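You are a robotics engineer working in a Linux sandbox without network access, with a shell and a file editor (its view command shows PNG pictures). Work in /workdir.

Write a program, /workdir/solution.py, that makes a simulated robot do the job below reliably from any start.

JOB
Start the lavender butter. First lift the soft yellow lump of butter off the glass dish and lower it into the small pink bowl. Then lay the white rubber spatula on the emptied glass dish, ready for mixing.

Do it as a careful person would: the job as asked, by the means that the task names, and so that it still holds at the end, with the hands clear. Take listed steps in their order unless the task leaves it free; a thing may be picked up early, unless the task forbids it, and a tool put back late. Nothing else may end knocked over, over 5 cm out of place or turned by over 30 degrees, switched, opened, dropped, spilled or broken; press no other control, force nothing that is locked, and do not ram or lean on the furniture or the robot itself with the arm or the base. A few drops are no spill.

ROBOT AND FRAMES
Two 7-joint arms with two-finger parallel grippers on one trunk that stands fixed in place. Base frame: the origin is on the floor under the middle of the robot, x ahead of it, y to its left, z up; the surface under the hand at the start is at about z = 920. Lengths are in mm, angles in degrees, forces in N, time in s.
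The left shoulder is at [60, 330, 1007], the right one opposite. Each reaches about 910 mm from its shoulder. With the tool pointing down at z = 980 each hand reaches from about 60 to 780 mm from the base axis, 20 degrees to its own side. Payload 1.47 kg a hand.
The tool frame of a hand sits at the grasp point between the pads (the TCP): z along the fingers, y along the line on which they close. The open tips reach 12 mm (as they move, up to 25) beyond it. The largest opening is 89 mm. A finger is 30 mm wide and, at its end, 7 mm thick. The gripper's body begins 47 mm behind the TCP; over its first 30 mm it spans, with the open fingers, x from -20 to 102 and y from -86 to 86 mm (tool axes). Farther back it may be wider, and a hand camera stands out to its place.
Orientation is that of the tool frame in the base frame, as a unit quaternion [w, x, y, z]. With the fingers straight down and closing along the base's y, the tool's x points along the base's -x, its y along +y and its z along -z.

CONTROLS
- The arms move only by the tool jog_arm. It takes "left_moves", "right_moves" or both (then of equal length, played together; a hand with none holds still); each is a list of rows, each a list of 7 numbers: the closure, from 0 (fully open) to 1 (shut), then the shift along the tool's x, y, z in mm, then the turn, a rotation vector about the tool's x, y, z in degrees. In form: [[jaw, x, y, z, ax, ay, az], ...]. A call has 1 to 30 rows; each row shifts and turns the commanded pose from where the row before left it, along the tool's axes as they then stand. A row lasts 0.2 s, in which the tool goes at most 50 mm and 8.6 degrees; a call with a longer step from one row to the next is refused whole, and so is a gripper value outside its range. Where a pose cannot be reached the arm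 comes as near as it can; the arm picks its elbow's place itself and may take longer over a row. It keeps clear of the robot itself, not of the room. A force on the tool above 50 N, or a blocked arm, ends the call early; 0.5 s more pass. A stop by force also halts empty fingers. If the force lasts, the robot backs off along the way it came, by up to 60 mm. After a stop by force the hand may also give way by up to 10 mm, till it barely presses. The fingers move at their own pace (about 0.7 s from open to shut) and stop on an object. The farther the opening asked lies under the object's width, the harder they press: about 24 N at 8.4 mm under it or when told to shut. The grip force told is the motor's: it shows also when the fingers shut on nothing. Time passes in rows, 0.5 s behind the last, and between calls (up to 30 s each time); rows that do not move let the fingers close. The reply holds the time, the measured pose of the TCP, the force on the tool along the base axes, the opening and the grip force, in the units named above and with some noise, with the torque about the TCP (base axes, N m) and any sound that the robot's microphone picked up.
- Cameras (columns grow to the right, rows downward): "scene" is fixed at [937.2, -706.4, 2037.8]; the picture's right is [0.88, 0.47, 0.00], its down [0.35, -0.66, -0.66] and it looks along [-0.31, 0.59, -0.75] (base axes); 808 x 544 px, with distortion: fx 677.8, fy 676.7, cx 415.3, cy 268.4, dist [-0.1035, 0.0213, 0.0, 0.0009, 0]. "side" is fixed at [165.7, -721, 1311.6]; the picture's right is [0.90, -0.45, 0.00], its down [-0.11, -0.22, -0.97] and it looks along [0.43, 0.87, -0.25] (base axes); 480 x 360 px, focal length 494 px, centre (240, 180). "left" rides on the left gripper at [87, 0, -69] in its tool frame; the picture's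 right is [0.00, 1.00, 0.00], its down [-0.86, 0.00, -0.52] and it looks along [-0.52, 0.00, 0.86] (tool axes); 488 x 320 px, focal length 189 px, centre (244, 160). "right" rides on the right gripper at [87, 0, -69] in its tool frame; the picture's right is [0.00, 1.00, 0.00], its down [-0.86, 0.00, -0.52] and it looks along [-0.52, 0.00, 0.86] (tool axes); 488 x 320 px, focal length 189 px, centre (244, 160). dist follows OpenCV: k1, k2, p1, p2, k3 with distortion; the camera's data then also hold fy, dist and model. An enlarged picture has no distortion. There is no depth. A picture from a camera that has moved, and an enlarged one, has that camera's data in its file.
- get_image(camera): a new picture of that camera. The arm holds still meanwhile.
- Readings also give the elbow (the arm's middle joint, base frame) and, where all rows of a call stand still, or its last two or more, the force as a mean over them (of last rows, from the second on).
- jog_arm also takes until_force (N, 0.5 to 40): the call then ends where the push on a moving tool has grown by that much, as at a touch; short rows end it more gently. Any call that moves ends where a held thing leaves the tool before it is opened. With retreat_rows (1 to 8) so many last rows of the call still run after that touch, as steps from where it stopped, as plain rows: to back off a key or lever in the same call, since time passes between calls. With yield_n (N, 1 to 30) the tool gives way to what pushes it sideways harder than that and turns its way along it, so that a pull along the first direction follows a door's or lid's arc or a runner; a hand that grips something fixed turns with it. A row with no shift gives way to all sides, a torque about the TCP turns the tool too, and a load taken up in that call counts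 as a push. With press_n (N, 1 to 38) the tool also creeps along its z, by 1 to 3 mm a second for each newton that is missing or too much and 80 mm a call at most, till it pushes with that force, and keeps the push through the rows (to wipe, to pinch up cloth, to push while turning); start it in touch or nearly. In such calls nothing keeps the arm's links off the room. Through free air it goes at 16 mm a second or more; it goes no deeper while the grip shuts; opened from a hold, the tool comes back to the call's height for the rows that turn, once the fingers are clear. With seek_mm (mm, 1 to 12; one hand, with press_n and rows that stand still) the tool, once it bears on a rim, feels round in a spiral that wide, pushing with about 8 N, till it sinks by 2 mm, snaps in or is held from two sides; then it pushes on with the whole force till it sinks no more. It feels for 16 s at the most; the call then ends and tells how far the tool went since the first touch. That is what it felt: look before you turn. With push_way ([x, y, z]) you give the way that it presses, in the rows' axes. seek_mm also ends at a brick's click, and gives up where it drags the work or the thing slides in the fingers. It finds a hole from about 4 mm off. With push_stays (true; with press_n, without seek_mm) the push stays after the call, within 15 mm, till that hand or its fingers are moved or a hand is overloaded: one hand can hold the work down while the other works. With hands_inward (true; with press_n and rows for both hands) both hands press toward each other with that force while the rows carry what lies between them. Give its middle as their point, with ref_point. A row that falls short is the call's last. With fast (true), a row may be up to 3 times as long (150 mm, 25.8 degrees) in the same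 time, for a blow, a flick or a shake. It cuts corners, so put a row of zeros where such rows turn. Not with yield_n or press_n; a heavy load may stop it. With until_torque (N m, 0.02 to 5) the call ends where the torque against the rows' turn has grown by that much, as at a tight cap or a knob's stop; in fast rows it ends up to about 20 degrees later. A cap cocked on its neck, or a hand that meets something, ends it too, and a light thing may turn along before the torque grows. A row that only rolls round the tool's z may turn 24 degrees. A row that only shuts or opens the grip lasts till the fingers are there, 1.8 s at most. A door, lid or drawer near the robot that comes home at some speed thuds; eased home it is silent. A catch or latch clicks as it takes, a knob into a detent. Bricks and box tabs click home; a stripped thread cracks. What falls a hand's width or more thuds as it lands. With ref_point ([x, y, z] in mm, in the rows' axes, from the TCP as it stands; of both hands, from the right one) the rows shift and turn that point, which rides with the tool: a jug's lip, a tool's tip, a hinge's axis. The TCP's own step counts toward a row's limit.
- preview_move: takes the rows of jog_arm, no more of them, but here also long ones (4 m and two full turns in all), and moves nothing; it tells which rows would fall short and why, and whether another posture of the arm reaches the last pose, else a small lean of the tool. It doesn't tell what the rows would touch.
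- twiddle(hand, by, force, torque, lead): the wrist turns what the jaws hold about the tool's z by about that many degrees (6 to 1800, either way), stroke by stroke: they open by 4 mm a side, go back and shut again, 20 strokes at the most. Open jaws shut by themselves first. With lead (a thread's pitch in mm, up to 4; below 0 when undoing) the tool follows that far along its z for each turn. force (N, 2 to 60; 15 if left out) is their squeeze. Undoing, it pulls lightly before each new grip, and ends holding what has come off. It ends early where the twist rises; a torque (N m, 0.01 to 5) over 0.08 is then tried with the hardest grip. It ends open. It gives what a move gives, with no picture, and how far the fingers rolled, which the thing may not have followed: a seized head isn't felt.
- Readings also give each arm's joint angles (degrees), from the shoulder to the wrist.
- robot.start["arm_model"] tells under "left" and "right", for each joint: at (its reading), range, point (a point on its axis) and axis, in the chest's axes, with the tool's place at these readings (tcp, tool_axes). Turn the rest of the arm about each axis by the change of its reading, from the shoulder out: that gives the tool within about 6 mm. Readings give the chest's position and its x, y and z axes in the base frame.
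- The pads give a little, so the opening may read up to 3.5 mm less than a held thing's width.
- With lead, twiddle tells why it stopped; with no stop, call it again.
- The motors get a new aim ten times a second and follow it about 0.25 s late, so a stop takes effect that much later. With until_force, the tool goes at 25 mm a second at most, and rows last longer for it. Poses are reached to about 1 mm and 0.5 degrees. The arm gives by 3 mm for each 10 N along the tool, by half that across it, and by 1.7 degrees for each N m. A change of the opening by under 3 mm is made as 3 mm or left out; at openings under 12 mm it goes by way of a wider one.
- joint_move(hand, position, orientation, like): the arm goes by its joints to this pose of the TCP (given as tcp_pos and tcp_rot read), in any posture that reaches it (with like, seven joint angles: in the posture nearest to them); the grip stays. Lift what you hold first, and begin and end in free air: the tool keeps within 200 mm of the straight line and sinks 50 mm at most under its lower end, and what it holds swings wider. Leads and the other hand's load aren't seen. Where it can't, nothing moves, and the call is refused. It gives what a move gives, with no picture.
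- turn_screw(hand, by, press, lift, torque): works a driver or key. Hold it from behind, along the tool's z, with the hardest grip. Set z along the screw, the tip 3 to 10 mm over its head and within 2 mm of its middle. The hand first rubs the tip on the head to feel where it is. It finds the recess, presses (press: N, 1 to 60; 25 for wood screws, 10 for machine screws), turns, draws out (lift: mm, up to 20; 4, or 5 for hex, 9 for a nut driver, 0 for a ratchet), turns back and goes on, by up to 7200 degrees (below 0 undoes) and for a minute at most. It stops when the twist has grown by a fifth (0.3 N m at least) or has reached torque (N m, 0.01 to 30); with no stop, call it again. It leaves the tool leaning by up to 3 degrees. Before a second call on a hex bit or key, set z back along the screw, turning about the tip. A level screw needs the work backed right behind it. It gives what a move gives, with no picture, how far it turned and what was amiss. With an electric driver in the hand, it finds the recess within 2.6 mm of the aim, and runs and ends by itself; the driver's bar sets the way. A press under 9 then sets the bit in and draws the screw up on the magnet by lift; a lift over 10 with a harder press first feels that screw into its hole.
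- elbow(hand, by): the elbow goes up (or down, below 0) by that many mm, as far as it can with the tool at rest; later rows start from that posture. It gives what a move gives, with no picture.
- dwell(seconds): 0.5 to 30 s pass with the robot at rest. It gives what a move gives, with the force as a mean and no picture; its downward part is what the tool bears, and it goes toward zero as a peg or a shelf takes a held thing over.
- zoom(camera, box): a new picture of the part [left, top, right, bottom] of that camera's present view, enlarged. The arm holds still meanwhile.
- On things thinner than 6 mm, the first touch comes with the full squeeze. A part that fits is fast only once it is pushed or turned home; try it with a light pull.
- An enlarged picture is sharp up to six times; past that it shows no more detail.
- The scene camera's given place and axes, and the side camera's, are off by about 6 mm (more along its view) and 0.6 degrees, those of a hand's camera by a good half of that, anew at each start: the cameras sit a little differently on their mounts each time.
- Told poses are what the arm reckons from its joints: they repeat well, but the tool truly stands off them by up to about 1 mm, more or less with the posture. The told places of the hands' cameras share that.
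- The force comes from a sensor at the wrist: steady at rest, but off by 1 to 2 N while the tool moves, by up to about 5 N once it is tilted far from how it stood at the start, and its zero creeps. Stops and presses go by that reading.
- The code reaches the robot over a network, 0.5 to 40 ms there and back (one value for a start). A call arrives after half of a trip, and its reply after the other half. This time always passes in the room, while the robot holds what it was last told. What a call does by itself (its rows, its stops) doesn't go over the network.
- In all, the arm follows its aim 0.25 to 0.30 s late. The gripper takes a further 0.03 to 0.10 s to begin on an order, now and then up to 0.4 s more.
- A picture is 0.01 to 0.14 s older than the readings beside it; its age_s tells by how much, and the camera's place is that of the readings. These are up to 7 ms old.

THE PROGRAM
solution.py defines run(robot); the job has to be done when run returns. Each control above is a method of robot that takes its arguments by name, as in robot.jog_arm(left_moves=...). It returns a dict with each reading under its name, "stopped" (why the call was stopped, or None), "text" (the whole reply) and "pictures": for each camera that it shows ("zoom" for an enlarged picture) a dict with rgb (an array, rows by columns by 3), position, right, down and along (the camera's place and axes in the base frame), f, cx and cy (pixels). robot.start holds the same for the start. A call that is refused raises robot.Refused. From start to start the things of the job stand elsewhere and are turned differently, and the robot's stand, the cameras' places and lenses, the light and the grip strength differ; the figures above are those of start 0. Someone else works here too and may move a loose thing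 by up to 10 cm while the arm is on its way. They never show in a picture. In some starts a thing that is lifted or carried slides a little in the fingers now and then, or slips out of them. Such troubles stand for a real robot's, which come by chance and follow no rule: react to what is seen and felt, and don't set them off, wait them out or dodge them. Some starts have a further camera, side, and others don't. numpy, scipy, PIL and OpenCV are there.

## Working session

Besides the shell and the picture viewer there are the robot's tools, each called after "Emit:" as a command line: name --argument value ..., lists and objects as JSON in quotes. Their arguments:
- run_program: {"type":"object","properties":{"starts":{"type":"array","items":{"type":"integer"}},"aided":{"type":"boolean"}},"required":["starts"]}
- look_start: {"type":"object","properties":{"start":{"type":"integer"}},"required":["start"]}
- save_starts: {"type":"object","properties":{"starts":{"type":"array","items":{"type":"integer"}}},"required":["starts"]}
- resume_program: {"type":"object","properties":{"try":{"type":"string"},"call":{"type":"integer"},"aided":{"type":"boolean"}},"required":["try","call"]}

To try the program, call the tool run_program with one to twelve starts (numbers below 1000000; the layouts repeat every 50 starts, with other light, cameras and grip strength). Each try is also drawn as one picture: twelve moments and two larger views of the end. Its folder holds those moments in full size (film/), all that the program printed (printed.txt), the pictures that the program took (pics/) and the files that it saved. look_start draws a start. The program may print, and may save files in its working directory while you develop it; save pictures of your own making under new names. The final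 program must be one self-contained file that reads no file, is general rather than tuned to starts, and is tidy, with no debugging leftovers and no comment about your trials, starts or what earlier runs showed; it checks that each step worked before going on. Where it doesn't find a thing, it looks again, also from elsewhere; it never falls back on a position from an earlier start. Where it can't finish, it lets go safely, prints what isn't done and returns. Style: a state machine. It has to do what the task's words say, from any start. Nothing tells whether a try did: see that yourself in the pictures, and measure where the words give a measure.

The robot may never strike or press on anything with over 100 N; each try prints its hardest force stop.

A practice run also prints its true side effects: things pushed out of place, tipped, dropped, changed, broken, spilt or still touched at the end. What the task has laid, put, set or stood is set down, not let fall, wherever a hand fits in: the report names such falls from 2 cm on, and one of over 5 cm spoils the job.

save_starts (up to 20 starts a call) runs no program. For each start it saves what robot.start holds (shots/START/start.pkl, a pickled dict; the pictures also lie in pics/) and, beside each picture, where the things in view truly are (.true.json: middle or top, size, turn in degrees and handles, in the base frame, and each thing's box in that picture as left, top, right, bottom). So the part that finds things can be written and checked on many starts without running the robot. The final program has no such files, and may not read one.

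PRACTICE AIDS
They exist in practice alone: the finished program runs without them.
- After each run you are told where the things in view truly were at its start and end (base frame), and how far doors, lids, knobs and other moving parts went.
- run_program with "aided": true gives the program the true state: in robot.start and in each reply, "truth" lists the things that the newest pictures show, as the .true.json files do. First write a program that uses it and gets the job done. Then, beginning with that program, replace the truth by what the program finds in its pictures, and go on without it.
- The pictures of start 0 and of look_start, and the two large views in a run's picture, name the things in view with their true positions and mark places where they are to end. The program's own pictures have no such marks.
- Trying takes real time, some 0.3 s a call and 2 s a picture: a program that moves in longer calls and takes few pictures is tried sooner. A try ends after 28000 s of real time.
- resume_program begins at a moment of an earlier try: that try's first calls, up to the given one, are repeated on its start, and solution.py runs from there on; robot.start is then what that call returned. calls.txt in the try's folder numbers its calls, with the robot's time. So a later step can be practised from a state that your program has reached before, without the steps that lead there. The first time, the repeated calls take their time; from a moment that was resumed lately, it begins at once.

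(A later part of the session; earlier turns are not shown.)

```bash
cd /workdir && cat p_job.py
```

```text
# ---------------------------------------------------------------------------------------------- the job

FINDERS = {"dish": find_dish, "bowl": find_bowl, "butter": find_butter, "spatula": find_spatula}
NEARBY = 140.0            # how far from its last place a thing is sought first
TOUCH = 2.5
MARGIN = 20.0             # the room wanted round the arm
LEAST_ROOM = -15.0        # things are mapped about this much larger than they are
BUTTER_OPENING = 72.0
SPATULA_OPENING = 50.0
DRAWING_OPENING = 70.0
DRAWING_STROKE = 110.0
MOST_STEPS = 45


class State(Enum):
    SURVEY = auto()
    TAKE_BUTTER = auto()
    LOWER_BUTTER = auto()
    TAKE_SPATULA = auto()
    LAY_SPATULA = auto()
    RECOVER = auto()
    GIVE_UP = auto()
    END = auto()


@dataclass
class Plan:
    arm: Arm
    pose: Pose                  # where the work is done
    hover: Pose                 # where the hand looks before it goes there
    opening: float
    cost: float
    along: float = 0.0          # where the spatula is taken, from its middle
    stroke: np.ndarray = None   # set if the spatula is only to be drawn nearer

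    def corners(self):
        return [self.pose] if self.stroke is None else [self.pose, self.pose.shifted(self.stroke)]


@dataclass
class Load:
    name: str
    origin: Pose                # where it was taken
    middle: np.ndarray          # in the tool's axes
    balls: list


class Job:
    def __init__(self, robot):
        self.robot = robot
        self.arms = [Arm(robot, "left"), Arm(robot, "right")]
        self.seen = {}
        self.obstacles = cKDTree(np.empty((0, 3)))
        self.to_do = ["butter", "spatula"]
        self.grips_tried = []

    def run(self):
        actions = {State.SURVEY: self.survey, State.TAKE_BUTTER: self.take_butter,
                   State.LOWER_BUTTER: self.lower_butter, State.TAKE_SPATULA: self.take_spatula,
                   State.LAY_SPATULA: self.lay_spatula, State.RECOVER: self.recover, State.GIVE_UP: self.give_up}
        state, steps = State.SURVEY, 0
        while state is not State.END:
            steps += 1
            state = state if steps < MOST_STEPS else State.GIVE_UP
            try:
                state = actions[state]()
            except (Setback, self.robot.Refused) as trouble:
                print(f"{state.name}: {trouble}")
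                state = State.END if state is State.GIVE_UP else State.RECOVER
        if "butter" in self.to_do:
            print("Not done: the butter is not in the bowl.")
        if "spatula" in self.to_do:
            print("Not done: the spatula is not on the dish.")

    # States.

    def survey(self):
        """With both hands out of the way, finds everything and decides what is left to do."""
        self.park()
        pictures = [self.picture(camera) for camera in ("scene", "left", "right")]
        self.obstacles = cKDTree(tall_things(pictures))
        for name in FINDERS:
            self.search(name, pictures)
        if 0.6 < self.butter_offset() < 1.2:
            picture = self.look_down(self.seen["bowl"].place)
            for name in ("bowl", "butter"):
                self.notice(name, picture, self.seen[name].place, NEARBY)
        undone = {"butter": self.butter_offset() > 0.75, "spatula": self.spatula_offset() > 0.45}
        self.to_do = [name for name in undone if undone[name]]
        if not self.to_do:
            self.park()
            return State.END
        return State.TAKE_BUTTER if undone["butter"] else State.TAKE_SPATULA

    def take_butter(self):
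        plan = self.approach(self.butter_grips, "butter")
        if not self.land(plan, "butter"):
            return State.TAKE_BUTTER
        arm = self.make_ready_to_close(plan, 30.0)
        arm.opening = 48.0
        if not arm.squeeze():
            raise Setback("the fingers closed on no butter")
        arm.load = Load("butter", arm.pose, np.zeros(3), [(0, 0, -5, 30)])
        arm.move(arm.pose.at_height(BOWL_RIM + 48), step=12.0)
        return State.LOWER_BUTTER

    def lower_butter(self):
        plan = self.approach(lambda: self.bowl_places(self.arm), "bowl")
        if not self.land(plan, "bowl"):
            return State.LOWER_BUTTER
        self.let_go()
        self.arm.move(plan.hover, step=15.0)
        return State.SURVEY

    def take_spatula(self):
        plan = self.approach(self.spatula_grips, "spatula")
        if not self.land(plan, "spatula"):
            return State.TAKE_SPATULA
        if plan.stroke is not None:
            self.draw_nearer(plan)
            return State.TAKE_SPATULA
        arm = self.make_ready_to_close(plan, 10.0)
        arm.set_opening(0.0)
        if not arm.holds():
            raise Setback("the fingers closed on no spatula")
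        pose = arm.pose
        way = heading(pose.yaw) * np.sign(np.cos(np.radians(pose.yaw - self.seen["spatula"].yaw)))
        middle = (-touching(np.zeros(3), pose.yaw, pose.pitch, 10.0).place - plan.along * way) @ pose.axes
        balls = [(*(middle + far * way @ pose.axes), 20) for far in np.linspace(-95, 95, 7)]
        arm.load = Load("spatula", pose, middle, balls)
        arm.move(pose.shifted(48 * UP), step=12.0)
        return State.LAY_SPATULA

    def lay_spatula(self):
        plan = self.approach(lambda: self.dish_places(self.arm), "dish")
        if not self.land(plan, "dish"):
            return State.LAY_SPATULA
        self.let_go()
        return State.SURVEY

    def recover(self):
        """Sets down what is still held, where it came from if there is a way, and lifts the hand clear."""
        arm = self.arm
        if arm.load and arm.squeeze():
            with suppress(Setback):
                self.travel(arm, arm.load.origin.shifted(45 * UP))
            with suppress(Setback):
                arm.move(arm.pose.at_height(COUNTER), step=4.0, feel=TOUCH)
        if arm.load:
            self.let_go()
        arm.set_opening(max(arm.opening, arm.reading("width") + 15))
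        arm.park()
        return State.SURVEY

    def give_up(self):
        self.recover()
        return State.END

    # Looking.

    def picture(self, camera):
        picture = self.robot.get_image(camera=camera)["pictures"][camera]
        if camera != "scene":
            return picture
        return painted_out(picture, np.vstack([arm.body(arm.angles, arm.pose, arm.opening) for arm in self.arms]))

    def enlarged(self, camera, picture, place):
        """A sharper picture of the surroundings of a place, or None if the camera does not see it."""
        column, row = project(picture, place)
        height, width = picture["rgb"].shape[:2]
        if not (0 < column < width and 0 < row < height):
            return None
        half = 260 * picture["f"] / np.linalg.norm(place - picture["position"])
        box = np.clip([column - half, row - half, column + half, row + half], 0, [width, height] * 2)
        return self.robot.zoom(camera=camera, box=[int(edge) for edge in box])["pictures"]["zoom"]

    def notice(self, name, picture, near, within):
        sighting = picture and FINDERS[name](picture, near, within)
        if sighting:
            self.seen[name] = sighting
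        return bool(sighting)

    def look_down(self, spot):
        """A picture from well above a spot, by the nearer hand."""
        arm = min(self.arms, key=lambda arm: apart(arm.shoulder, spot))
        self.travel(arm, touching(at(spot, COUNTER), bearing(spot - arm.shoulder), 30.0, OPEN).backed_off(260))
        return self.picture(arm.side)

    def search(self, name, pictures):
        """Tries the pictures at hand, then takes new ones from above, further and further from the last place."""
        last = self.seen.get(name) or (self.seen["dish"] if name == "butter" else None)
        near = last.place if last else WORK_MIDDLE
        for within in (NEARBY, WORK_HALF) if last else (WORK_HALF,):
            if any(self.notice(name, picture, near, within) for picture in pictures):
                return
        spots = [WORK_MIDDLE + (x, y, 0) for x in (-150, 150) for y in (-170, 170)]
        for spot in [near] + sorted(spots, key=lambda spot: apart(spot, near)):
            if self.notice(name, self.look_down(spot), spot, 250.0):
                return
        raise Setback(f"the {name} is not to be seen")

    def look_again(self, name):
        """From the working hand if it can, else from the other cameras."""
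        near = self.seen[name].place
        if self.notice(name, self.picture(self.arm.side), near, NEARBY):
            return
        others = [arm.side for arm in self.arms if arm is not self.arm] + ["scene"]
        for camera in others:
            if self.notice(name, self.enlarged(camera, self.picture(camera), near), near, NEARBY):
                return
        raise Setback(f"the {name} is no longer where it was")

    def butter_offset(self):
        """From the bowl's middle, in radii."""
        return apart(self.seen["butter"].place, self.seen["bowl"].place) / BOWL_RADIUS

    def spatula_offset(self):
        """From the dish's middle, in radii."""
        spatula = self.seen["spatula"]
        return apart(spatula.place + BALANCE / 2 * heading(spatula.yaw), self.seen["dish"].place) / DISH_RADIUS

    # Planning.

    def bowl_places(self, arm):
        for yaw, pitch in itertools.product([arm.pose.yaw, *range(0, 360, 15)], (0.0, 10.0, 20.0)):
            pose = touching(at(self.seen["bowl"].place, BOWL_FLOOR + 4), yaw, pitch, 30.0)
            yield Plan(arm, pose, pose.at_height(BOWL_RIM + 48), 55.0, pitch / 3)

    def butter_grips(self):
        butter = self.seen["butter"]
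        for arm in self.arms:
            onward = min((plan.cost + (not arm.reaches(plan.hover)) for plan in self.bowl_places(arm)
                          if arm.reaches(plan.pose.shifted(12 * UP))), default=None)
            if onward is None:
                continue
            for flip, skew, pitch in itertools.product((0, 180), range(-45, 46, 15), (0.0, 10.0, 20.0, 30.0)):
                pose = touching(at(butter.place, DISH_FLOOR), butter.yaw + flip + skew, pitch, BUTTER_OPENING)
                yield Plan(arm, pose, pose.shifted(80 * UP), BUTTER_OPENING, onward + pitch / 6 + abs(skew) / 10)

    def spatula_grips(self):
        """Grips near the balance point, leaning as little as the reach allows, and strokes that draw it nearer."""
        spatula = self.seen["spatula"]
        place, way = spatula.place - 5 * UP, heading(spatula.yaw)
        for arm, flip, skew, pitch in itertools.product(self.arms, (0, 180), (0, -12, 12, -24, 24), range(0, 56, 5)):
            cost = pitch / 20 + abs(skew) / 12
            for along in (12.0, -15.0, -50.0):
                opening = SPATULA_OPENING + abs(skew) / 2
                pose = touching(place + along * way, spatula.yaw + flip + skew, pitch, opening)
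                yield Plan(arm, pose, pose.backed_off(75), opening, cost + (12 - along) / 12, along=along)
            yaw = spatula.yaw + 90 + flip + skew
            if np.cos(np.radians(yaw - bearing(place - arm.shoulder))) > 0.7:
                pose = touching(place + BALANCE * way + 42 * heading(yaw), yaw, pitch, DRAWING_OPENING)
                yield Plan(arm, pose, pose.backed_off(75), DRAWING_OPENING, cost + 3,
                           stroke=-DRAWING_STROKE * heading(yaw))

    def dish_places(self, arm):
        """Across the rim, level as it was taken, with the middle over the dish's middle."""
        load = arm.load
        for yaw, aside in itertools.product([arm.pose.yaw, *range(0, 360, 10)], (-70.0, 70.0)):
            axes = Pose(load.origin.place, yaw, load.origin.pitch).axes
            pose = Pose(at(self.seen["dish"].place, DISH_RIM) - axes @ load.middle, yaw, load.origin.pitch)
            sideways = abs(np.sin(np.radians(arm.wrist_turn(pose))))
            yield Plan(arm, pose, pose.shifted(28 * UP + aside * axes[:, 1]), 35.0, sideways * pose.pitch / 20)

    def room_along(self, arm, poses, opening):
        """The least gap between the arm and the things round it at each pose, or None if it cannot follow them."""
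        balls = arm.sweep(poses, opening)
        if balls is None:
            return None
        gaps = self.obstacles.query(balls[..., :3], distance_upper_bound=80)[0]
        if "bowl" in self.seen and not (arm.load and arm.load.name == "butter"):
            beside = np.linalg.norm(balls[..., :2] - self.seen["bowl"].place[:2], axis=-1) - BOWL_RADIUS
            gaps = np.minimum(gaps, np.hypot(np.maximum(beside, 0), np.maximum(balls[..., 2] - BOWL_RIM, 0)))
        return np.minimum((gaps - balls[..., 3]).min(1), MARGIN)

    def best_route(self, arm, goal, onward=(), opening=OPEN):
        """The route to the goal on a low level with room enough, and the cost of it and of going onward."""
        start, best = arm.pose, (np.inf, None)
        rest = arm.route([goal, *onward])
        for rise in range(0, 200, 20):
            level = max(start.place[2], goal.place[2]) + rise
            route = arm.route([start, start.at_height(level), goal.at_height(level), goal], 20.0 if arm.load else 30.0)
            room = self.room_along(arm, route + rest, opening)
            if room is None:
                break
            on_the_way, at_work = room[:len(route)].min(), room[len(route):].min()
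            if on_the_way > min(room[0] - 3, LEAST_ROOM) and at_work > LEAST_ROOM:
                cost = (2 * MARGIN - on_the_way - at_work) / 8 + rise / 60
                best = min(best, (cost, route), key=lambda option: option[0])
            if at_work <= LEAST_ROOM or on_the_way > min(room[0], at_work) - 3:
                break
        return best

    def choose(self, plans):
        """The best plan in reach, counting the way there and how tight the quarters are."""
        plans = [plan for plan in plans if plan.arm.reaches(plan.pose.shifted(12 * UP))]
        for plan in plans:
            arm, now = plan.arm, plan.arm.pose
            plan.hover = arm.within_reach(plan.hover)
            plan.cost += apart(now.place, plan.hover.place) / 400
            plan.cost += abs(arm.wrist_turn(plan.pose) - arm.wrist_turn(now)) / 150
            if not arm.load:
                plan.cost += 2 * sum(plan.pose.close_to(tried, 20.0, 20.0) for tried in self.grips_tried)
        best, least = None, np.inf
        for plan in sorted(plans, key=lambda plan: plan.cost):
            if plan.cost >= least:
                break
            cost = plan.cost + self.best_route(plan.arm, plan.hover, plan.corners(), plan.opening)[0]
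            if cost < least:
                best, least = plan, cost
        return best

    # Moving.

    def park(self):
        for arm in self.arms:
            arm.park()

    def travel(self, arm, goal):
        for other in self.arms:
            if other is not arm:
                other.park()
        self.arm, goal = arm, arm.within_reach(goal)
        route = self.best_route(arm, goal, opening=arm.reading("width"))[1]
        if route is None:
            raise Setback(f"the {arm.side} arm has no clear way")
        arm.follow(route)
        if not arm.pose.close_to(goal, 15.0, 6.0):
            raise Setback(f"the {arm.side} arm fell short")

    def approach(self, make_plans, name):
        """Hovers by a thing and looks, until two looks in a row agree and the hand needs no more than a nudge."""
        at_rest = False
        for looks in range(9):
            plan = self.choose(make_plans())
            if plan is None:
                raise Setback(f"there is no safe way to the {name}")
            if at_rest and plan.arm is self.arm and plan.arm.pose.close_to(plan.hover, 30.0, 20.0):
                return plan
            if not plan.arm.load:
                plan.arm.opening = OPEN
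            self.travel(plan.arm, plan.hover)
            before = self.seen[name].place
            self.look_again(name)
            at_rest = looks > 0 and apart(before, self.seen[name].place) < 6
        raise Setback(f"the {name} does not stay in one place")

    def feel_down(self, plan):
        """Sinks onto what lies under the pose and tells how much higher than planned that is."""
        arm, pose = plan.arm, plan.pose
        if arm.load:
            arm.move(pose.at_height(arm.pose.place[2]), step=15.0)
        else:
            arm.opening = plan.opening
            arm.move(plan.hover)
        arm.move(pose.shifted(12 * UP), step=5.0, feel=TOUCH + 1.5)
        for _ in range(2):
            if not arm.move(arm.pose.at_height(pose.place[2] - 40), step=3.0, feel=TOUCH):
                raise Setback("there is nothing under the hand")
            if arm.pose.place[2] < pose.place[2] + 4:
                break
        return arm.pose.place[2] - pose.place[2]

    def land(self, plan, name):
        """Comes down to a thing. If the touch or a last look is amiss, it rises and looks; False if the thing has moved."""
        arm, aimed_at = plan.arm, self.seen[name]
        if abs(self.feel_down(plan)) < 7:
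            glimpse = FINDERS[name](self.picture(arm.side), aimed_at.place, NEARBY)
            if not glimpse or apart(glimpse.place, aimed_at.place) < 22:
                return True
        arm.move(arm.pose.at_height(max(plan.hover.place[2], arm.pose.place[2] + 10)), step=15.0)
        arm.move(plan.hover, step=15.0)
        self.look_again(name)
        if apart(self.seen[name].place, aimed_at.place) > 10:
            return False
        self.feel_down(plan)
        return True

    def make_ready_to_close(self, plan, width):
        """Rises by as much as the fingertips will swing forward in closing to that width."""
        arm = plan.arm
        self.grips_tried.append(plan.pose)
        swing = fingertip(width) - fingertip(plan.opening)
        arm.move(arm.pose.shifted((swing * np.cos(np.radians(plan.pose.pitch)) + 1.0) * UP))
        return arm

    def draw_nearer(self, plan):
        """The far finger of the open hand slides the spatula toward the robot."""
        arm = plan.arm
        arm.move(arm.pose.shifted(2.5 * UP))
        arm.move(arm.pose.shifted(plan.stroke), step=10.0)
        arm.move(arm.pose.shifted(-0.05 * plan.stroke + 40 * UP))
        self.seen["spatula"].place += 0.6 * plan.stroke

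    def let_go(self):
        """Opens wider and wider while rising, as the inside of the bowl widens, so that nothing comes up again."""
        arm, load = self.arm, self.arm.load
        arm.load = None
        self.seen[load.name].place = arm.pose.place + arm.pose.axes @ load.middle + 5 * UP
        for opening in (54.0, 70.0, 84.0) if load.name == "butter" else (max(34.0, arm.reading("width") + 15),) * 3:
            arm.set_opening(opening, rows=2)
            arm.move(arm.pose.shifted(14 * UP), step=7.0)


def run(robot):
    Job(robot).run()
```

```bash
cd /workdir && cat build.sh p_dev.py p_drop.py lg.sh sh.sh pics.py; ls; ls runs | tail -30
```

```text
#!/bin/bash
cd /workdir
extra=""; for a in "$@"; do extra="$extra p_$a.py"; done
cat p_head.py p_vision.py p_motion.py p_job.py $extra > solution.py
python3 -m py_compile solution.py && rm -rf __pycache__/solution*


# ---- development only
import builtins, time
_LOG = open("log.txt", "w")
def _log(*a): builtins.print(*a, file=_LOG, flush=True)
def print(*a): builtins.print(*a); _log("PRINT", *a)
class _Spy:
    def __init__(s, robot):
        s.r = robot; s.start = robot.start; s.Refused = robot.Refused; s.n = 0; s.truth = {}; s.note(robot.start)
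    def note(s, r):
        for t in r.get("truth") or []:
            if "centre" in t and t["name"] in ("butter lump", "rubber spatula", "glass dish", "small bowl", "jar cap", "teaspoon", "dish towel"):
                old = s.truth.get(t["name"])
                if old is None or np.linalg.norm(np.subtract(old["centre"], t["centre"])) > 2.5 or abs(wrap(old.get("yaw", 0) - t.get("yaw", 0))) > 2:
                    _log("   TRUE", t["name"], t["centre"], t.get("yaw"), t.get("tilt"), t.get("foot_top_z", t.get("top_z")))
                    s.truth[t["name"]] = t
    def __getattr__(s, name):
        def call(**k):
            r = getattr(s.r, name)(**k); s.n += 1
            side = "left" if "left_moves" in k or k.get("hand") == "left" else "right"
            if name in ("jog_arm", "elbow", "dwell", "joint_move"):
                R = Rotation.from_quat(np.roll(r[side + "_tcp_rot"], -1)).as_matrix()
                e = Rotation.from_matrix(R * [1, -1, -1]).as_euler("ZYX", degrees=True) * [1, -1, 1]
                rows = k.get(side + "_moves", [[0]])
                _log(f"{s.n} t{r['t']:.1f} {name[:3]} {side[0]} n{len(rows)} f{k.get('until_force', '')} ask{(1 - rows[-1][0]) * 89:.0f}", r[side + "_tcp_pos"], e.round(1).tolist(),
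                     "w", r[side + "_width"], r[side + "_finger_force"], "F", r[side + "_force"], "q", np.round(r[side + "_joint angles"]).astype(int).tolist(),
                     "elb", round(r[side + "_elbow"][2]), (r["stopped"] or "")[:40])
            else:
                _log(s.n, name, k if name != "preview_move" else r["text"][:200])
            s.note(r)
            return r
        return call
def _spy_finder(name, f):
    def g(picture, near, within):
        r = f(picture, near, within)
        _log("   find", name, "cam", picture["position"].round().tolist(), within, r and (r.place.round(1).tolist(), round(float(r.yaw), 1), round(r.score, 2)))
        return r
    return g
for _n in FINDERS: FINDERS[_n] = _spy_finder(_n, FINDERS[_n])
_choose = Job.choose
def _spy_choose(self, plans):
    t0 = time.time(); p = _choose(self, plans)
    if p:
        c, route = self.best_route(p.arm, p.hover, p.corners(), p.opening)
        room = self.room_along(p.arm, route + p.arm.route([p.hover, *p.corners()]), p.opening)
        _log("   plan", p.arm.side, p.pose.place.round().tolist(), round(wrap(p.pose.yaw)), round(p.pose.pitch), "open", p.opening, "along", p.along, "DRAW" if p.stroke is not None else "", "cost", round(p.cost, 1), round(c, 1),
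             "room", round(room[:len(route)].min()), round(room[len(route):].min()), "top", round(max(q.place[2] for q in route)), "stretch", round(p.arm.stretch(p.pose)), "cpu", round(time.time() - t0, 1))
    return p
Job.choose = _spy_choose
_fd = Job.feel_down
def _spy_fd(self, plan):
    r = _fd(self, plan); _log("   felt", plan.arm.load and plan.arm.load.name, round(r, 1), "pitch", round(plan.pose.pitch)); return r
Job.feel_down = _spy_fd
def run(robot):
    job = Job(_Spy(robot)); job.run(); _log("END", job.to_do)

# ---- development only: lets the load fall once, somewhere on the way
_jog = Arm.jog
_rng = np.random.default_rng()
_left = {"butter": _rng.uniform(30, 380), "spatula": _rng.uniform(30, 400)}
def _drop_jog(self, rows, **options):
    if self.load:
        rows = [list(r) for r in rows]
        for i, r in enumerate(rows):
            if _left[self.load.name] > 0:
                _left[self.load.name] -= np.linalg.norm(r[1:4])
                if _left[self.load.name] <= 0:
                    _log("DROP", self.load.name, "row", i, "of", len(rows))
                    jaw = r[0]
                    rows = (rows + [[jaw, 0, 0, 0, 0, 0, 0] for _ in range(3)])[:30]
                    for q in rows[i:i + 2]: q[0] = 1 - (self.reading("width") + 14) / OPEN
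                    break
    return _jog(self, rows, **options)
Arm.jog = _drop_jog
#!/bin/bash
# compact view of logs
for r in "$@"; do echo "== $r"; grep -E "plan|felt|PRINT|END|None$" $r/log.txt | grep -v TRUE | cut -c1-170; done
#!/bin/bash
# show part of a log:  sh.sh run from-pattern n
grep -m1 -A${3:-30} -E "$2" $1/log.txt | sed -E 's/ q \[.*elb [0-9]+//; s/stopped in row ([0-9]+) \([a-z]+ hand\): the/!\1/; s/cam \[[^]]*\] //; s/\.0([],) ])/\1/g' | cut -c1-150
import glob,re,numpy as np
from dev import load
def finds(run,name):
    """(file, logged line) for every logged find of a thing"""
    files={}
    for f in sorted(glob.glob(run+'/pics/*.png')):
        import json; p=json.load(open(f[:-4]+'.json')); files.setdefault((tuple(np.round(p['position'])),'zoom' in f),[]).append(f)
    zoom=False
    for l in open(run+'/log.txt'):
        if ' zoom ' in l: zoom=True
        if 'get_image' in l: zoom=False
        m=re.search(r'find (\w+) cam \[(.*?)\] (\S+) (.*)',l)
        if m and m[1]==name:
            k=(tuple(float(x) for x in m[2].split(',')),zoom)
            if k in files: yield files[k][0],k[0],m[4]
__pycache__
build.sh
dev.py
ev1.py
hm.py
kin.py
lg.sh
lib0.py
mont.py
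o1.py
o2.py
p_dev.py
p_drop.py
p_head.py
p_job.py
p_motion.py
p_vision.py
pics
pics.py
reach.py
runs
sh.sh
shots
solution.py
start0
t1.py
t2.py
t3.py
tbl.py
v
010_start4
010_start5
010_start6
010_start8
010_start9
011_start11
011_start13
011_start14
011_start15
011_start16
011_start17
011_start18
011_start19
011_start20
011_start21
012_start15
013_start13
013_start14
013_start15
013_start23
013_start24
013_start25
013_start27
013_start28
014_start29
014_start50
014_start52
014_start55
014_start59
014_start66
```

```bash
cd /workdir && for s in 29 52 66 50; do echo "=== $s"; grep -E "plan|felt|PRINT|END|DROP|TRUE" runs/014_start$s/log.txt | cut -c1-150 | head -60; done
```

```text
=== 29
   TRUE butter lump [436.0, -26.0, 938.0] None None 968.0
   TRUE rubber spatula [673.0, 40.0, 928.0] 131.0 1 [922.0, 934.0]
   TRUE glass dish [435.0, -24.0, 935.0] 76.0 0 [920.0, 951.0]
   TRUE jar cap [525.0, -209.0, 1032.0] 117.0 0 [1018.0, 1045.0]
   TRUE teaspoon [325.0, 67.0, 928.0] -83.0 1 [919.0, 936.0]
   TRUE small bowl [484.0, 208.0, 957.0] 90.0 0 [920.0, 994.0]
   TRUE dish towel [449.0, -304.0, 938.0] None None 960.0
   plan left [425.0, -31.0, 944.0] 63 0 open 72.0 along 0.0  cost 1.4 0.0 room 20 20 top 1280 stretch 475 cpu 0.2
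   plan left [435.0, -28.0, 944.0] 87 0 open 72.0 along 0.0  cost 0.2 0.0 room 20 20 top 1024 stretch 479 cpu 0.0
   plan left [436.0, -28.0, 944.0] 93 0 open 72.0 along 0.0  cost 0.0 0.0 room 20 20 top 1024 stretch 479 cpu 0.0
   felt None -2.8 pitch 0
   TRUE butter lump [436.0, -25.0, 1031.0] None None 1061.0
   plan left [468.0, 202.0, 956.0] 135 0 open 55.0 along 0.0  cost 0.7 0.0 room 20 20 top 1042 stretch 402 cpu 0.1
   TRUE butter lump [466.0, 204.0, 1032.0] None None 1062.0
   plan left [486.0, 206.0, 956.0] 135 0 open 55.0 along 0.0  cost 0.1 0.0 room 20 20 top 1042 stretch 416 cpu 0.0
   TRUE butter lump [485.0, 207.0, 1031.0] None None 1062.0
   plan left [487.0, 204.0, 956.0] 135 0 open 55.0 along 0.0  cost 0.0 0.0 room 20 20 top 1042 stretch 418 cpu 0.0
DROP butter row 0 of 15
   TRUE butter lump [483.0, 201.0, 945.0] None None 963.0
   TRUE butter lump [485.0, 203.0, 945.0] None None 963.0
PRINT LOWER_BUTTER: the butter slipped out of the fingers
   plan left [648.0, 44.0, 947.0] -49 0 open 50.0 along 12.0  cost 2.0 0.0 room 20 20 top 1280 stretch 607 cpu 0.4
   plan left [662.0, 52.0, 947.0] -49 0 open 50.0 along 12.0  cost 0.0 0.0 room 20 20 top 1022 stretch 616 cpu 0.1
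   plan left [662.0, 52.0, 947.0] -49 0 open 50.0 along 12.0  cost 0.0 0.0 room 20 20 top 1022 stretch 616 cpu 0.1
   felt None -0.8 pitch 0
   TRUE rubber spatula [673.0, 40.0, 975.0] 131.0 1 [969.0, 981.0]
   plan left [415.0, -19.0, 976.0] -70 0 open 35.0 along 0.0  cost 0.5 0.0 room 20 20 top 1004 stretch 473 cpu 0.0
DROP spatula row 7 of 11
   TRUE rubber spatula [544.0, 1.0, 935.0] 126.0 50 [912.0, 957.0]
PRINT LAY_SPATULA: the spatula slipped out of the fingers
   plan right [533.0, 2.0, 974.0] -51 0 open 50.0 along 12.0  cost 1.3 0.0 room 20 20 top 1281 stretch 546 cpu 0.2
   plan right [515.0, 11.0, 947.0] -52 0 open 50.0 along 12.0  cost 0.1 0.0 room 20 20 top 1048 stretch 526 cpu 0.2
   plan right [515.0, 10.0, 947.0] -52 0 open 50.0 along 12.0  cost 0.0 0.0 room 20 20 top 1022 stretch 526 cpu 0.2
   felt None 13.6 pitch 0
PRINT TAKE_SPATULA: the spatula is no longer where it was
   plan right [516.0, 8.0, 947.0] -51 0 open 50.0 along 12.0  cost 1.3 0.0 room 20 20 top 1280 stretch 526 cpu 0.2
   plan right [516.0, 10.0, 947.0] -52 0 open 50.0 along 12.0  cost 0.0 0.0 room 20 20 top 1022 stretch 527 cpu 0.2
   plan right [516.0, 10.0, 947.0] -52 0 open 50.0 along 12.0  cost 0.0 0.0 room 20 20 top 1022 stretch 527 cpu 0.2
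   felt None 12.9 pitch 0
   plan right [515.0, 50.0, 947.0] -56 0 open 50.0 along 12.0  cost 0.1 0.0 room 20 20 top 1022 stretch 550 cpu 0.2
   plan right [515.0, 11.0, 947.0] -52 0 open 50.0 along 12.0  cost 0.1 0.0 room 20 20 top 1022 stretch 526 cpu 0.2
   plan right [515.0, 11.0, 947.0] -52 0 open 50.0 along 12.0  cost 0.0 0.0 room 20 20 top 1022 stretch 526 cpu 0.2
   felt None 11.3 pitch 0
PRINT TAKE_SPATULA: the spatula is no longer where it was
   plan right [516.0, 8.0, 947.0] -51 0 open 50.0 along 12.0  cost 1.3 0.0 room 20 20 top 1280 stretch 526 cpu 0.2
   plan right [515.0, 11.0, 947.0] -52 0 open 50.0 along 12.0  cost 0.0 0.0 room 20 20 top 1022 stretch 526 cpu 0.2
   plan right [515.0, 11.0, 947.0] -52 0 open 50.0 along 12.0  cost 0.0 0.0 room 20 20 top 1022 stretch 526 cpu 0.2
   TRUE glass dish [438.0, -25.0, 935.0] 77.0 0 [920.0, 951.0]
   felt None 10.9 pitch 0
PRINT TAKE_SPATULA: the spatula is no longer where it was
   plan right [516.0, 7.0, 947.0] -52 0 open 50.0 along 12.0  cost 1.3 0.0 room 20 20 top 1280 stretch 525 cpu 0.2
   plan right [515.0, 11.0, 947.0] -52 0 open 50.0 along 12.0  cost 0.0 0.0 room 20 20 top 1022 stretch 526 cpu 0.2
   plan right [515.0, 11.0, 947.0] -52 0 open 50.0 along 12.0  cost 0.0 0.0 room 20 20 top 1022 stretch 526 cpu 0.2
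   felt None 10.8 pitch 0
   plan right [524.0, 37.0, 947.0] -56 0 open 50.0 along 12.0  cost 0.1 0.0 room 20 20 top 1022 stretch 549 cpu 0.2
   plan right [517.0, 7.0, 947.0] -53 0 open 50.0 along 12.0  cost 0.1 0.0 room 20 20 top 1022 stretch 526 cpu 0.2
PRINT TAKE_SPATULA: the spatula is no longer where it was
   plan right [515.0, 8.0, 947.0] -52 0 open 50.0 along 12.0  cost 1.3 0.0 room 20 20 top 1280 stretch 525 cpu 0.2
   plan right [515.0, 11.0, 947.0] -52 0 open 50.0 along 12.0  cost 0.0 0.0 room 20 20 top 1023 stretch 526 cpu 0.2
   plan right [515.0, 11.0, 947.0] -52 0 open 50.0 along 12.0  cost 0.0 0.0 room 20 20 top 1022 stretch 526 cpu 0.2
=== 52
   TRUE butter lump [486.0, -76.0, 938.0] None None 968.0
   TRUE rubber spatula [784.0, 125.0, 928.0] -146.0 1 [922.0, 934.0]
   TRUE glass dish [485.0, -74.0, 935.0] 76.0 0 [920.0, 951.0]
   TRUE small bowl [518.0, 165.0, 957.0] -68.0 0 [920.0, 994.0]
   TRUE teaspoon [375.0, 17.0, 928.0] -83.0 1 [919.0, 936.0]
   TRUE jar cap [575.0, -259.0, 1032.0] 117.0 0 [1018.0, 1045.0]
   TRUE dish towel [499.0, -354.0, 938.0] None None 960.0
   plan left [500.0, -86.0, 944.0] -36 0 open 72.0 along 0.0  cost 2.0 0.0 room 20 20 top 1280 stretch 560 cpu 0.1
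   plan left [485.0, -74.0, 944.0] -57 0 open 72.0 along 0.0  cost 0.2 0.0 room 20 20 top 1024 stretch 543 cpu 0.0
   plan left [485.0, -74.0, 944.0] -84 0 open 72.0 along 0.0  cost 0.2 0.0 room 20 20 top 1024 stretch 543 cpu 0.0
   plan left [485.0, -76.0, 944.0] -90 0 open 72.0 along 0.0  cost 0.0 0.0 room 20 20 top 1024 stretch 544 cpu 0.0
   felt None -2.1 pitch 0
   TRUE butter lump [485.0, -76.0, 1031.0] None None 1061.0
   plan left [528.0, 150.0, 956.0] -60 0 open 55.0 along 0.0  cost 0.6 0.0 room 20 20 top 1042 stretch 468 cpu 0.0
DROP butter row 6 of 12
   TRUE butter lump [520.0, 95.0, 940.0] None None 965.0
PRINT LOWER_BUTTER: the butter slipped out of the fingers
   plan left [534.0, 80.0, 944.0] -72 0 open 72.0 along 0.0  cost 5.2 3.1 room 14 1 top 1162 stretch 495 cpu 1.1
   plan left [520.0, 100.0, 944.0] -87 0 open 72.0 along 0.0  cost 4.7 5.9 room 7 -14 top 1026 stretch 475 cpu 1.6
PRINT TAKE_BUTTER: there is no safe way to the butter
   plan left [534.0, 80.0, 944.0] -72 0 open 72.0 along 0.0  cost 5.2 2.9 room 15 2 top 1162 stretch 495 cpu 1.0
   plan left [519.0, 100.0, 944.0] -84 0 open 72.0 along 0.0  cost 4.6 5.8 room 7 -14 top 1025 stretch 475 cpu 1.4
PRINT TAKE_BUTTER: there is no safe way to the butter
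   plan left [534.0, 80.0, 944.0] -72 0 open 72.0 along 0.0  cost 5.2 3.1 room 14 1 top 1164 stretch 495 cpu 1.0
   plan left [520.0, 99.0, 944.0] -87 0 open 72.0 along 0.0  cost 4.7 5.8 room 7 -14 top 1024 stretch 475 cpu 1.5
PRINT TAKE_BUTTER: there is no safe way to the butter
   plan left [534.0, 80.0, 944.0] -72 0 open 72.0 along 0.0  cost 5.2 3.1 room 14 1 top 1162 stretch 495 cpu 1.1
PRINT TAKE_BUTTER: there is no safe way to the butter
   plan left [534.0, 80.0, 944.0] -72 0 open 72.0 along 0.0  cost 5.2 3.1 room 14 1 top 1162 stretch 495 cpu 1.1
PRINT TAKE_BUTTER: there is no safe way to the butter
   plan left [534.0, 80.0, 944.0] -72 0 open 72.0 along 0.0  cost 5.2 2.9 room 15 2 top 1163 stretch 495 cpu 1.0
   plan left [520.0, 100.0, 944.0] -84 0 open 72.0 along 0.0  cost 4.6 5.8 room 8 -14 top 1024 stretch 475 cpu 1.5
   plan left [520.0, 99.0, 944.0] -81 0 open 72.0 along 0.0  cost 4.5 5.9 room 7 -15 top 1025 stretch 476 cpu 1.5
   felt None 68.6 pitch 0
   felt None 68.5 pitch 0
PRINT TAKE_BUTTER: the fingers closed on no butter
   plan left [533.0, 80.0, 944.0] -69 0 open 72.0 along 0.0  cost 5.2 3.6 room 13 -2 top 1162 stretch 495 cpu 1.2
PRINT TAKE_BUTTER: there is no safe way to the butter
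   plan left [534.0, 80.0, 944.0] -72 0 open 72.0 along 0.0  cost 5.2 2.9 room 15 2 top 1164 stretch 495 cpu 1.0
   plan left [520.0, 100.0, 944.0] 93 0 open 72.0 along 0.0  cost 5.6 5.7 room 7 -12 top 1024 stretch 475 cpu 2.9
   plan left [534.0, 81.0, 944.0] 120 0 open 72.0 along 0.0  cost 3.2 5.1 room 8 -9 top 1024 stretch 495 cpu 1.1
   plan left [533.0, 81.0, 944.0] 108 0 open 72.0 along 0.0  cost 4.6 3.6 room 12 -1 top 1024 stretch 495 cpu 1.2
   felt None 4.3 pitch 0
   TRUE butter lump [528.0, 97.0, 939.0] None None 965.0
   TRUE small bowl [522.0, 167.0, 957.0] -61.0 0 [920.0, 995.0]
   TRUE butter lump [535.0, 90.0, 940.0] None None 966.0
   TRUE small bowl [521.0, 168.0, 957.0] -64.0 0 [920.0, 994.0]
PRINT TAKE_BUTTER: the butter slipped out of the fingers
   plan left [549.0, 76.0, 944.0] -60 0 open 72.0 along 0.0  cost 3.7 2.1 room 18 5 top 1163 stretch 509 cpu 0.5
   plan left [534.0, 94.0, 944.0] -63 0 open 72.0 along 0.0  cost 5.1 5.8 room 8 -15 top 1024 stretch 490 cpu 1.4
   plan left [535.0, 94.0, 944.0] -63 0 open 72.0 along 0.0  cost 5.0 5.8 room 8 -14 top 1024 stretch 490 cpu 1.5
   felt None 69.0 pitch 0
   felt None 68.7 pitch 0
PRINT TAKE_BUTTER: the fingers closed on no butter
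   plan left [549.0, 77.0, 944.0] -57 0 open 72.0 along 0.0  cost 3.6 2.6 room 17 2 top 1163 stretch 509 cpu 0.6
   plan left [535.0, 94.0, 944.0] 117 0 open 72.0 along 0.0  cost 6.2 5.8 room 8 -14 top 1025 stretch 490 cpu 1.6
   plan right [549.0, 77.0, 944.0] -60 0 open 72.0 along 0.0  cost 5.5 2.0 room 19 5 top 1280 stretch 589 cpu 1.0
   plan left [536.0, 93.0, 944.0] 102 0 open 72.0 along 0.0  cost 7.8 4.1 room 11 -4 top 1280 stretch 492 cpu 1.4
   plan right [549.0, 76.0, 944.0] -60 0 open 72.0 along 0.0  cost 5.5 2.0 room 19 5 top 1280 stretch 589 cpu 1.1
   plan left [536.0, 92.0, 944.0] 102 0 open 72.0 along 0.0  cost 7.8 4.0 room 11 -3 top 1280 stretch 492 cpu 1.5
=== 66
   TRUE butter lump [436.0, -26.0, 938.0] None None 968.0
   TRUE rubber spatula [690.0, -40.0, 928.0] 98.0 1 [922.0, 934.0]
   TRUE glass dish [435.0, -24.0, 935.0] 76.0 0 [920.0, 951.0]
   TRUE jar cap [525.0, -209.0, 1032.0] 117.0 0 [1018.0, 1045.0]
   TRUE small bowl [467.0, 192.0, 957.0] -88.0 0 [920.0, 994.0]
   TRUE dish towel [449.0, -304.0, 938.0] None None 960.0
   TRUE teaspoon [325.0, 67.0, 928.0] -83.0 1 [919.0, 936.0]
   plan left [450.0, -26.0, 944.0] -42 0 open 72.0 along 0.0  cost 1.9 0.0 room 20 20 top 1280 stretch 488 cpu 0.1
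   plan left [438.0, -28.0, 944.0] -69 0 open 72.0 along 0.0  cost 0.2 0.0 room 20 20 top 1024 stretch 481 cpu 0.0
   plan left [438.0, -30.0, 944.0] -90 0 open 72.0 along 0.0  cost 0.1 0.0 room 20 20 top 1024 stretch 482 cpu 0.0
   plan left [435.0, -30.0, 944.0] -93 0 open 72.0 along 0.0  cost 0.0 0.0 room 20 20 top 1024 stretch 481 cpu 0.0
   felt None -2.1 pitch 0
   TRUE butter lump [436.0, -26.0, 1029.0] None None 1060.0
   plan left [472.0, 190.0, 956.0] -75 0 open 55.0 along 0.0  cost 0.6 0.0 room 20 20 top 1042 stretch 409 cpu 0.0
DROP butter row 7 of 13
   TRUE butter lump [460.0, 111.0, 944.0] None None 967.0
PRINT LOWER_BUTTER: the butter slipped out of the fingers
   plan left [461.0, 92.0, 944.0] -66 0 open 72.0 along 0.0  cost 5.2 4.7 room 12 -9 top 1162 stretch 431 cpu 1.3
   plan left [457.0, 115.0, 944.0] -84 0 open 72.0 along 0.0  cost 1.7 5.9 room 7 -15 top 1024 stretch 418 cpu 2.2
PRINT TAKE_BUTTER: there is no safe way to the butter
   plan left [461.0, 92.0, 944.0] -66 0 open 72.0 along 0.0  cost 5.2 4.6 room 12 -9 top 1163 stretch 432 cpu 1.3
   plan left [458.0, 115.0, 944.0] -96 0 open 72.0 along 0.0  cost 3.3 4.4 room 10 -5 top 1025 stretch 419 cpu 0.9
PRINT TAKE_BUTTER: there is no safe way to the butter
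   plan left [461.0, 92.0, 944.0] -66 0 open 72.0 along 0.0  cost 5.2 4.6 room 12 -9 top 1163 stretch 432 cpu 1.3
   plan left [457.0, 115.0, 944.0] -99 0 open 72.0 along 0.0  cost 3.3 4.3 room 10 -5 top 1024 stretch 418 cpu 0.9
PRINT TAKE_BUTTER: there is no safe way to the butter
   plan left [461.0, 92.0, 944.0] -66 0 open 72.0 along 0.0  cost 5.2 4.7 room 12 -9 top 1162 stretch 431 cpu 1.6
   plan left [457.0, 115.0, 944.0] -96 0 open 72.0 along 0.0  cost 3.3 4.4 room 10 -5 top 1025 stretch 418 cpu 1.0
PRINT TAKE_BUTTER: there is no safe way to the butter
   plan left [461.0, 92.0, 944.0] -66 0 open 72.0 along 0.0  cost 5.2 4.6 room 12 -9 top 1162 stretch 432 cpu 1.4
   plan left [457.0, 115.0, 944.0] -96 0 open 72.0 along 0.0  cost 3.3 4.5 room 10 -5 top 1025 stretch 418 cpu 0.9
PRINT TAKE_BUTTER: there is no safe way to the butter
   plan left [461.0, 92.0, 944.0] -66 0 open 72.0 along 0.0  cost 5.2 4.7 room 12 -10 top 1163 stretch 431 cpu 1.3
   plan left [457.0, 115.0, 944.0] -84 0 open 72.0 along 0.0  cost 1.7 5.9 room 7 -15 top 1024 stretch 418 cpu 1.6
PRINT TAKE_BUTTER: there is no safe way to the butter
   plan left [461.0, 93.0, 944.0] -66 0 open 72.0 along 0.0  cost 5.2 4.8 room 12 -10 top 1162 stretch 431 cpu 1.3
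   plan left [457.0, 115.0, 944.0] -84 0 open 72.0 along 0.0  cost 1.7 5.9 room 8 -15 top 1024 stretch 418 cpu 0.9
PRINT TAKE_BUTTER: there is no safe way to the butter
   plan left [461.0, 92.0, 944.0] -66 0 open 72.0 along 0.0  cost 5.2 4.7 room 12 -10 top 1161 stretch 431 cpu 1.4
   plan left [457.0, 115.0, 944.0] -96 0 open 72.0 along 0.0  cost 3.3 4.4 room 10 -6 top 1024 stretch 418 cpu 0.9
PRINT TAKE_BUTTER: there is no safe way to the butter
   plan left [461.0, 93.0, 944.0] -66 0 open 72.0 along 0.0  cost 5.2 4.7 room 12 -9 top 1163 stretch 431 cpu 3.2
   plan left [457.0, 115.0, 944.0] -96 0 open 72.0 along 0.0  cost 3.3 4.4 room 10 -5 top 1026 stretch 419 cpu 0.9
PRINT TAKE_BUTTER: there is no safe way to the butter
   plan left [461.0, 92.0, 944.0] -66 0 open 72.0 along 0.0  cost 5.2 4.6 room 12 -9 top 1162 stretch 432 cpu 1.3
   plan left [457.0, 115.0, 944.0] -96 0 open 72.0 along 0.0  cost 3.3 4.5 room 10 -6 top 1024 stretch 418 cpu 0.9
PRINT TAKE_BUTTER: there is no safe way to the butter
   plan left [461.0, 92.0, 944.0] -66 0 open 72.0 along 0.0  cost 5.2 4.6 room 12 -9 top 1162 stretch 432 cpu 1.4
   plan left [457.0, 115.0, 944.0] -99 0 open 72.0 along 0.0  cost 3.3 4.4 room 10 -5 top 1024 stretch 418 cpu 1.0
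PRINT TAKE_BUTTER: there is no safe way to the butter
   plan left [461.0, 92.0, 944.0] -66 0 open 72.0 along 0.0  cost 5.2 4.6 room 12 -9 top 1163 stretch 431 cpu 1.4
   plan left [457.0, 115.0, 944.0] -96 0 open 72.0 along 0.0  cost 3.3 4.4 room 10 -5 top 1024 stretch 418 cpu 0.8
PRINT TAKE_BUTTER: there is no safe way to the butter
   plan left [461.0, 93.0, 944.0] -66 0 open 72.0 along 0.0  cost 5.2 4.7 room 12 -10 top 1163 stretch 431 cpu 1.3
   plan left [457.0, 115.0, 944.0] -84 0 open 72.0 along 0.0  cost 1.7 5.9 room 7 -15 top 1024 stretch 418 cpu 1.0
PRINT TAKE_BUTTER: there is no safe way to the butter
PRINT Not done: the butter is not in the bowl.
PRINT Not done: the spatula is not on the dish.
END ['butter', 'spatula']
=== 50
   TRUE butter lump [486.0, -76.0, 938.0] None None 968.0
   TRUE rubber spatula [835.0, 11.0, 928.0] 1.0 1 [922.0, 934.0]
   TRUE glass dish [485.0, -74.0, 935.0] 76.0 0 [920.0, 951.0]
   TRUE small bowl [519.0, 145.0, 957.0] 172.0 0 [920.0, 994.0]
   TRUE teaspoon [375.0, 17.0, 928.0] -83.0 1 [919.0, 936.0]
   TRUE jar cap [575.0, -259.0, 1032.0] 117.0 0 [1018.0, 1045.0]
   TRUE dish towel [499.0, -354.0, 938.0] None None 960.0
   plan left [475.0, -74.0, 944.0] -54 0 open 72.0 along 0.0  cost 2.1 0.0 room 20 20 top 1280 stretch 536 cpu 0.2
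   plan left [492.0, -77.0, 944.0] -87 0 open 72.0 along 0.0  cost 0.3 0.0 room 20 20 top 1024 stretch 549 cpu 0.0
   plan left [489.0, -81.0, 944.0] -90 0 open 72.0 along 0.0  cost 0.0 0.0 room 20 20 top 1025 stretch 550 cpu 0.0
   felt None -1.8 pitch 0
   TRUE butter lump [489.0, -77.0, 938.0] None None 968.0
   TRUE butter lump [488.0, -76.0, 1030.0] None None 1060.0
   plan left [505.0, 150.0, 956.0] -75 0 open 55.0 along 0.0  cost 0.6 0.0 room 20 20 top 1042 stretch 449 cpu 0.0
DROP butter row 7 of 13
   TRUE butter lump [502.0, 67.0, 936.0] None None 966.0
PRINT LOWER_BUTTER: the butter slipped out of the fingers
   plan left [494.0, 68.0, 944.0] -108 0 open 72.0 along 0.0  cost 5.4 3.0 room 15 1 top 1164 stretch 468 cpu 1.2
   plan left [503.0, 64.0, 944.0] -99 0 open 72.0 along 0.0  cost 1.6 2.9 room 15 2 top 1024 stretch 478 cpu 0.3
   plan left [506.0, 64.0, 944.0] -87 0 open 72.0 along 0.0  cost 0.1 4.4 room 11 -6 top 1024 stretch 480 cpu 0.3
   felt None 68.3 pitch 0
   felt None 68.1 pitch 0
   TRUE small bowl [520.0, 145.0, 957.0] 169.0 0 [920.0, 995.0]
PRINT TAKE_BUTTER: the fingers closed on no butter
   TRUE small bowl [519.0, 144.0, 957.0] 173.0 0 [920.0, 995.0]
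   plan left [493.0, 67.0, 944.0] 78 0 open 72.0 along 0.0  cost 4.1 3.7 room 13 -2 top 1162 stretch 468 cpu 1.0
   plan left [501.0, 73.0, 944.0] 72 0 open 72.0 along 0.0  cost 0.1 4.4 room 10 -5 top 1024 stretch 472 cpu 0.1
   plan left [501.0, 73.0, 944.0] 75 0 open 72.0 along 0.0  cost 0.0 4.2 room 11 -4 top 1024 stretch 472 cpu 0.1
   felt None 68.0 pitch 0
   felt None 68.2 pitch 0
PRINT TAKE_BUTTER: the fingers closed on no butter
   plan left [493.0, 65.0, 946.0] -105 10 open 72.0 along 0.0  cost 5.6 3.3 room 17 -3 top 1163 stretch 458 cpu 1.3
   plan left [505.0, 63.0, 944.0] -102 0 open 72.0 along 0.0  cost 3.5 2.8 room 16 2 top 1026 stretch 480 cpu 0.5
   plan left [505.0, 62.0, 944.0] -102 0 open 72.0 along 0.0  cost 3.5 2.9 room 16 2 top 1024 stretch 480 cpu 0.5
   felt None 4.0 pitch 0
   TRUE butter lump [504.0, 65.0, 936.0] None None 967.0
   TRUE butter lump [504.0, 61.0, 1016.0] None None 1043.0
   TRUE small bowl [520.0, 152.0, 958.0] 171.0 1 [919.0, 997.0]
   plan left [522.0, 148.0, 956.0] -90 0 open 55.0 along 0.0  cost 0.2 0.0 room 20 20 top 1042 stretch 463 cpu 0.0
   TRUE butter lump [520.0, 142.0, 1020.0] None None 1048.0
   TRUE small bowl [534.0, 221.0, 957.0] 168.0 0 [920.0, 995.0]
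   plan left [520.0, 228.0, 956.0] -90 0 open 55.0 along 0.0  cost 0.3 3.0 room 20 -4 top 1044 stretch 441 cpu 0.2
   TRUE butter lump [519.0, 216.0, 1018.0] None None 1045.0
   plan left [536.0, 219.0, 956.0] -120 0 open 55.0 along 0.0  cost 0.2 1.7 room 20 6 top 1042 stretch 457 cpu 0.2
   TRUE butter lump [529.0, 208.0, 1020.0] None None 1048.0
   plan left [535.0, 216.0, 956.0] -120 0 open 55.0 along 0.0  cost 0.0 1.6 room 20 7 top 1042 stretch 457 cpu 0.2
   TRUE butter lump [528.0, 204.0, 1019.0] None None 1047.0
   TRUE butter lump [529.0, 206.0, 957.0] None None 984.0
   TRUE small bowl [531.0, 217.0, 957.0] 167.0 0 [920.0, 994.0]
   TRUE butter lump [529.0, 205.0, 953.0] None None 981.0
   felt butter 19.5 pitch 0
   TRUE butter lump [529.0, 205.0, 1021.0] None None 1048.0
   TRUE butter lump [528.0, 205.0, 953.0] None None 980.0
   felt butter 17.4 pitch 0
   TRUE butter lump [535.0, 206.0, 952.0] None None 977.0
   TRUE butter lump [539.0, 204.0, 951.0] None None 978.0
   plan left [832.0, 15.0, 951.0] 1 45 open 50.0 along 12.0  cost 4.2 0.0 room 20 20 top 1280 stretch 621 cpu 0.1
   plan left [837.0, 10.0, 951.0] 0 45 open 50.0 along 12.0  cost 2.3 0.0 room 20 20 top 1006 stretch 627 cpu 0.1
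   plan left [835.0, 10.0, 951.0] 0 45 open 50.0 along 12.0  cost 2.3 0.0 room 20 20 top 1004 stretch 626 cpu 0.1
   TRUE rubber spatula [794.0, 65.0, 928.0] 8.0 1 [922.0, 934.0]
```

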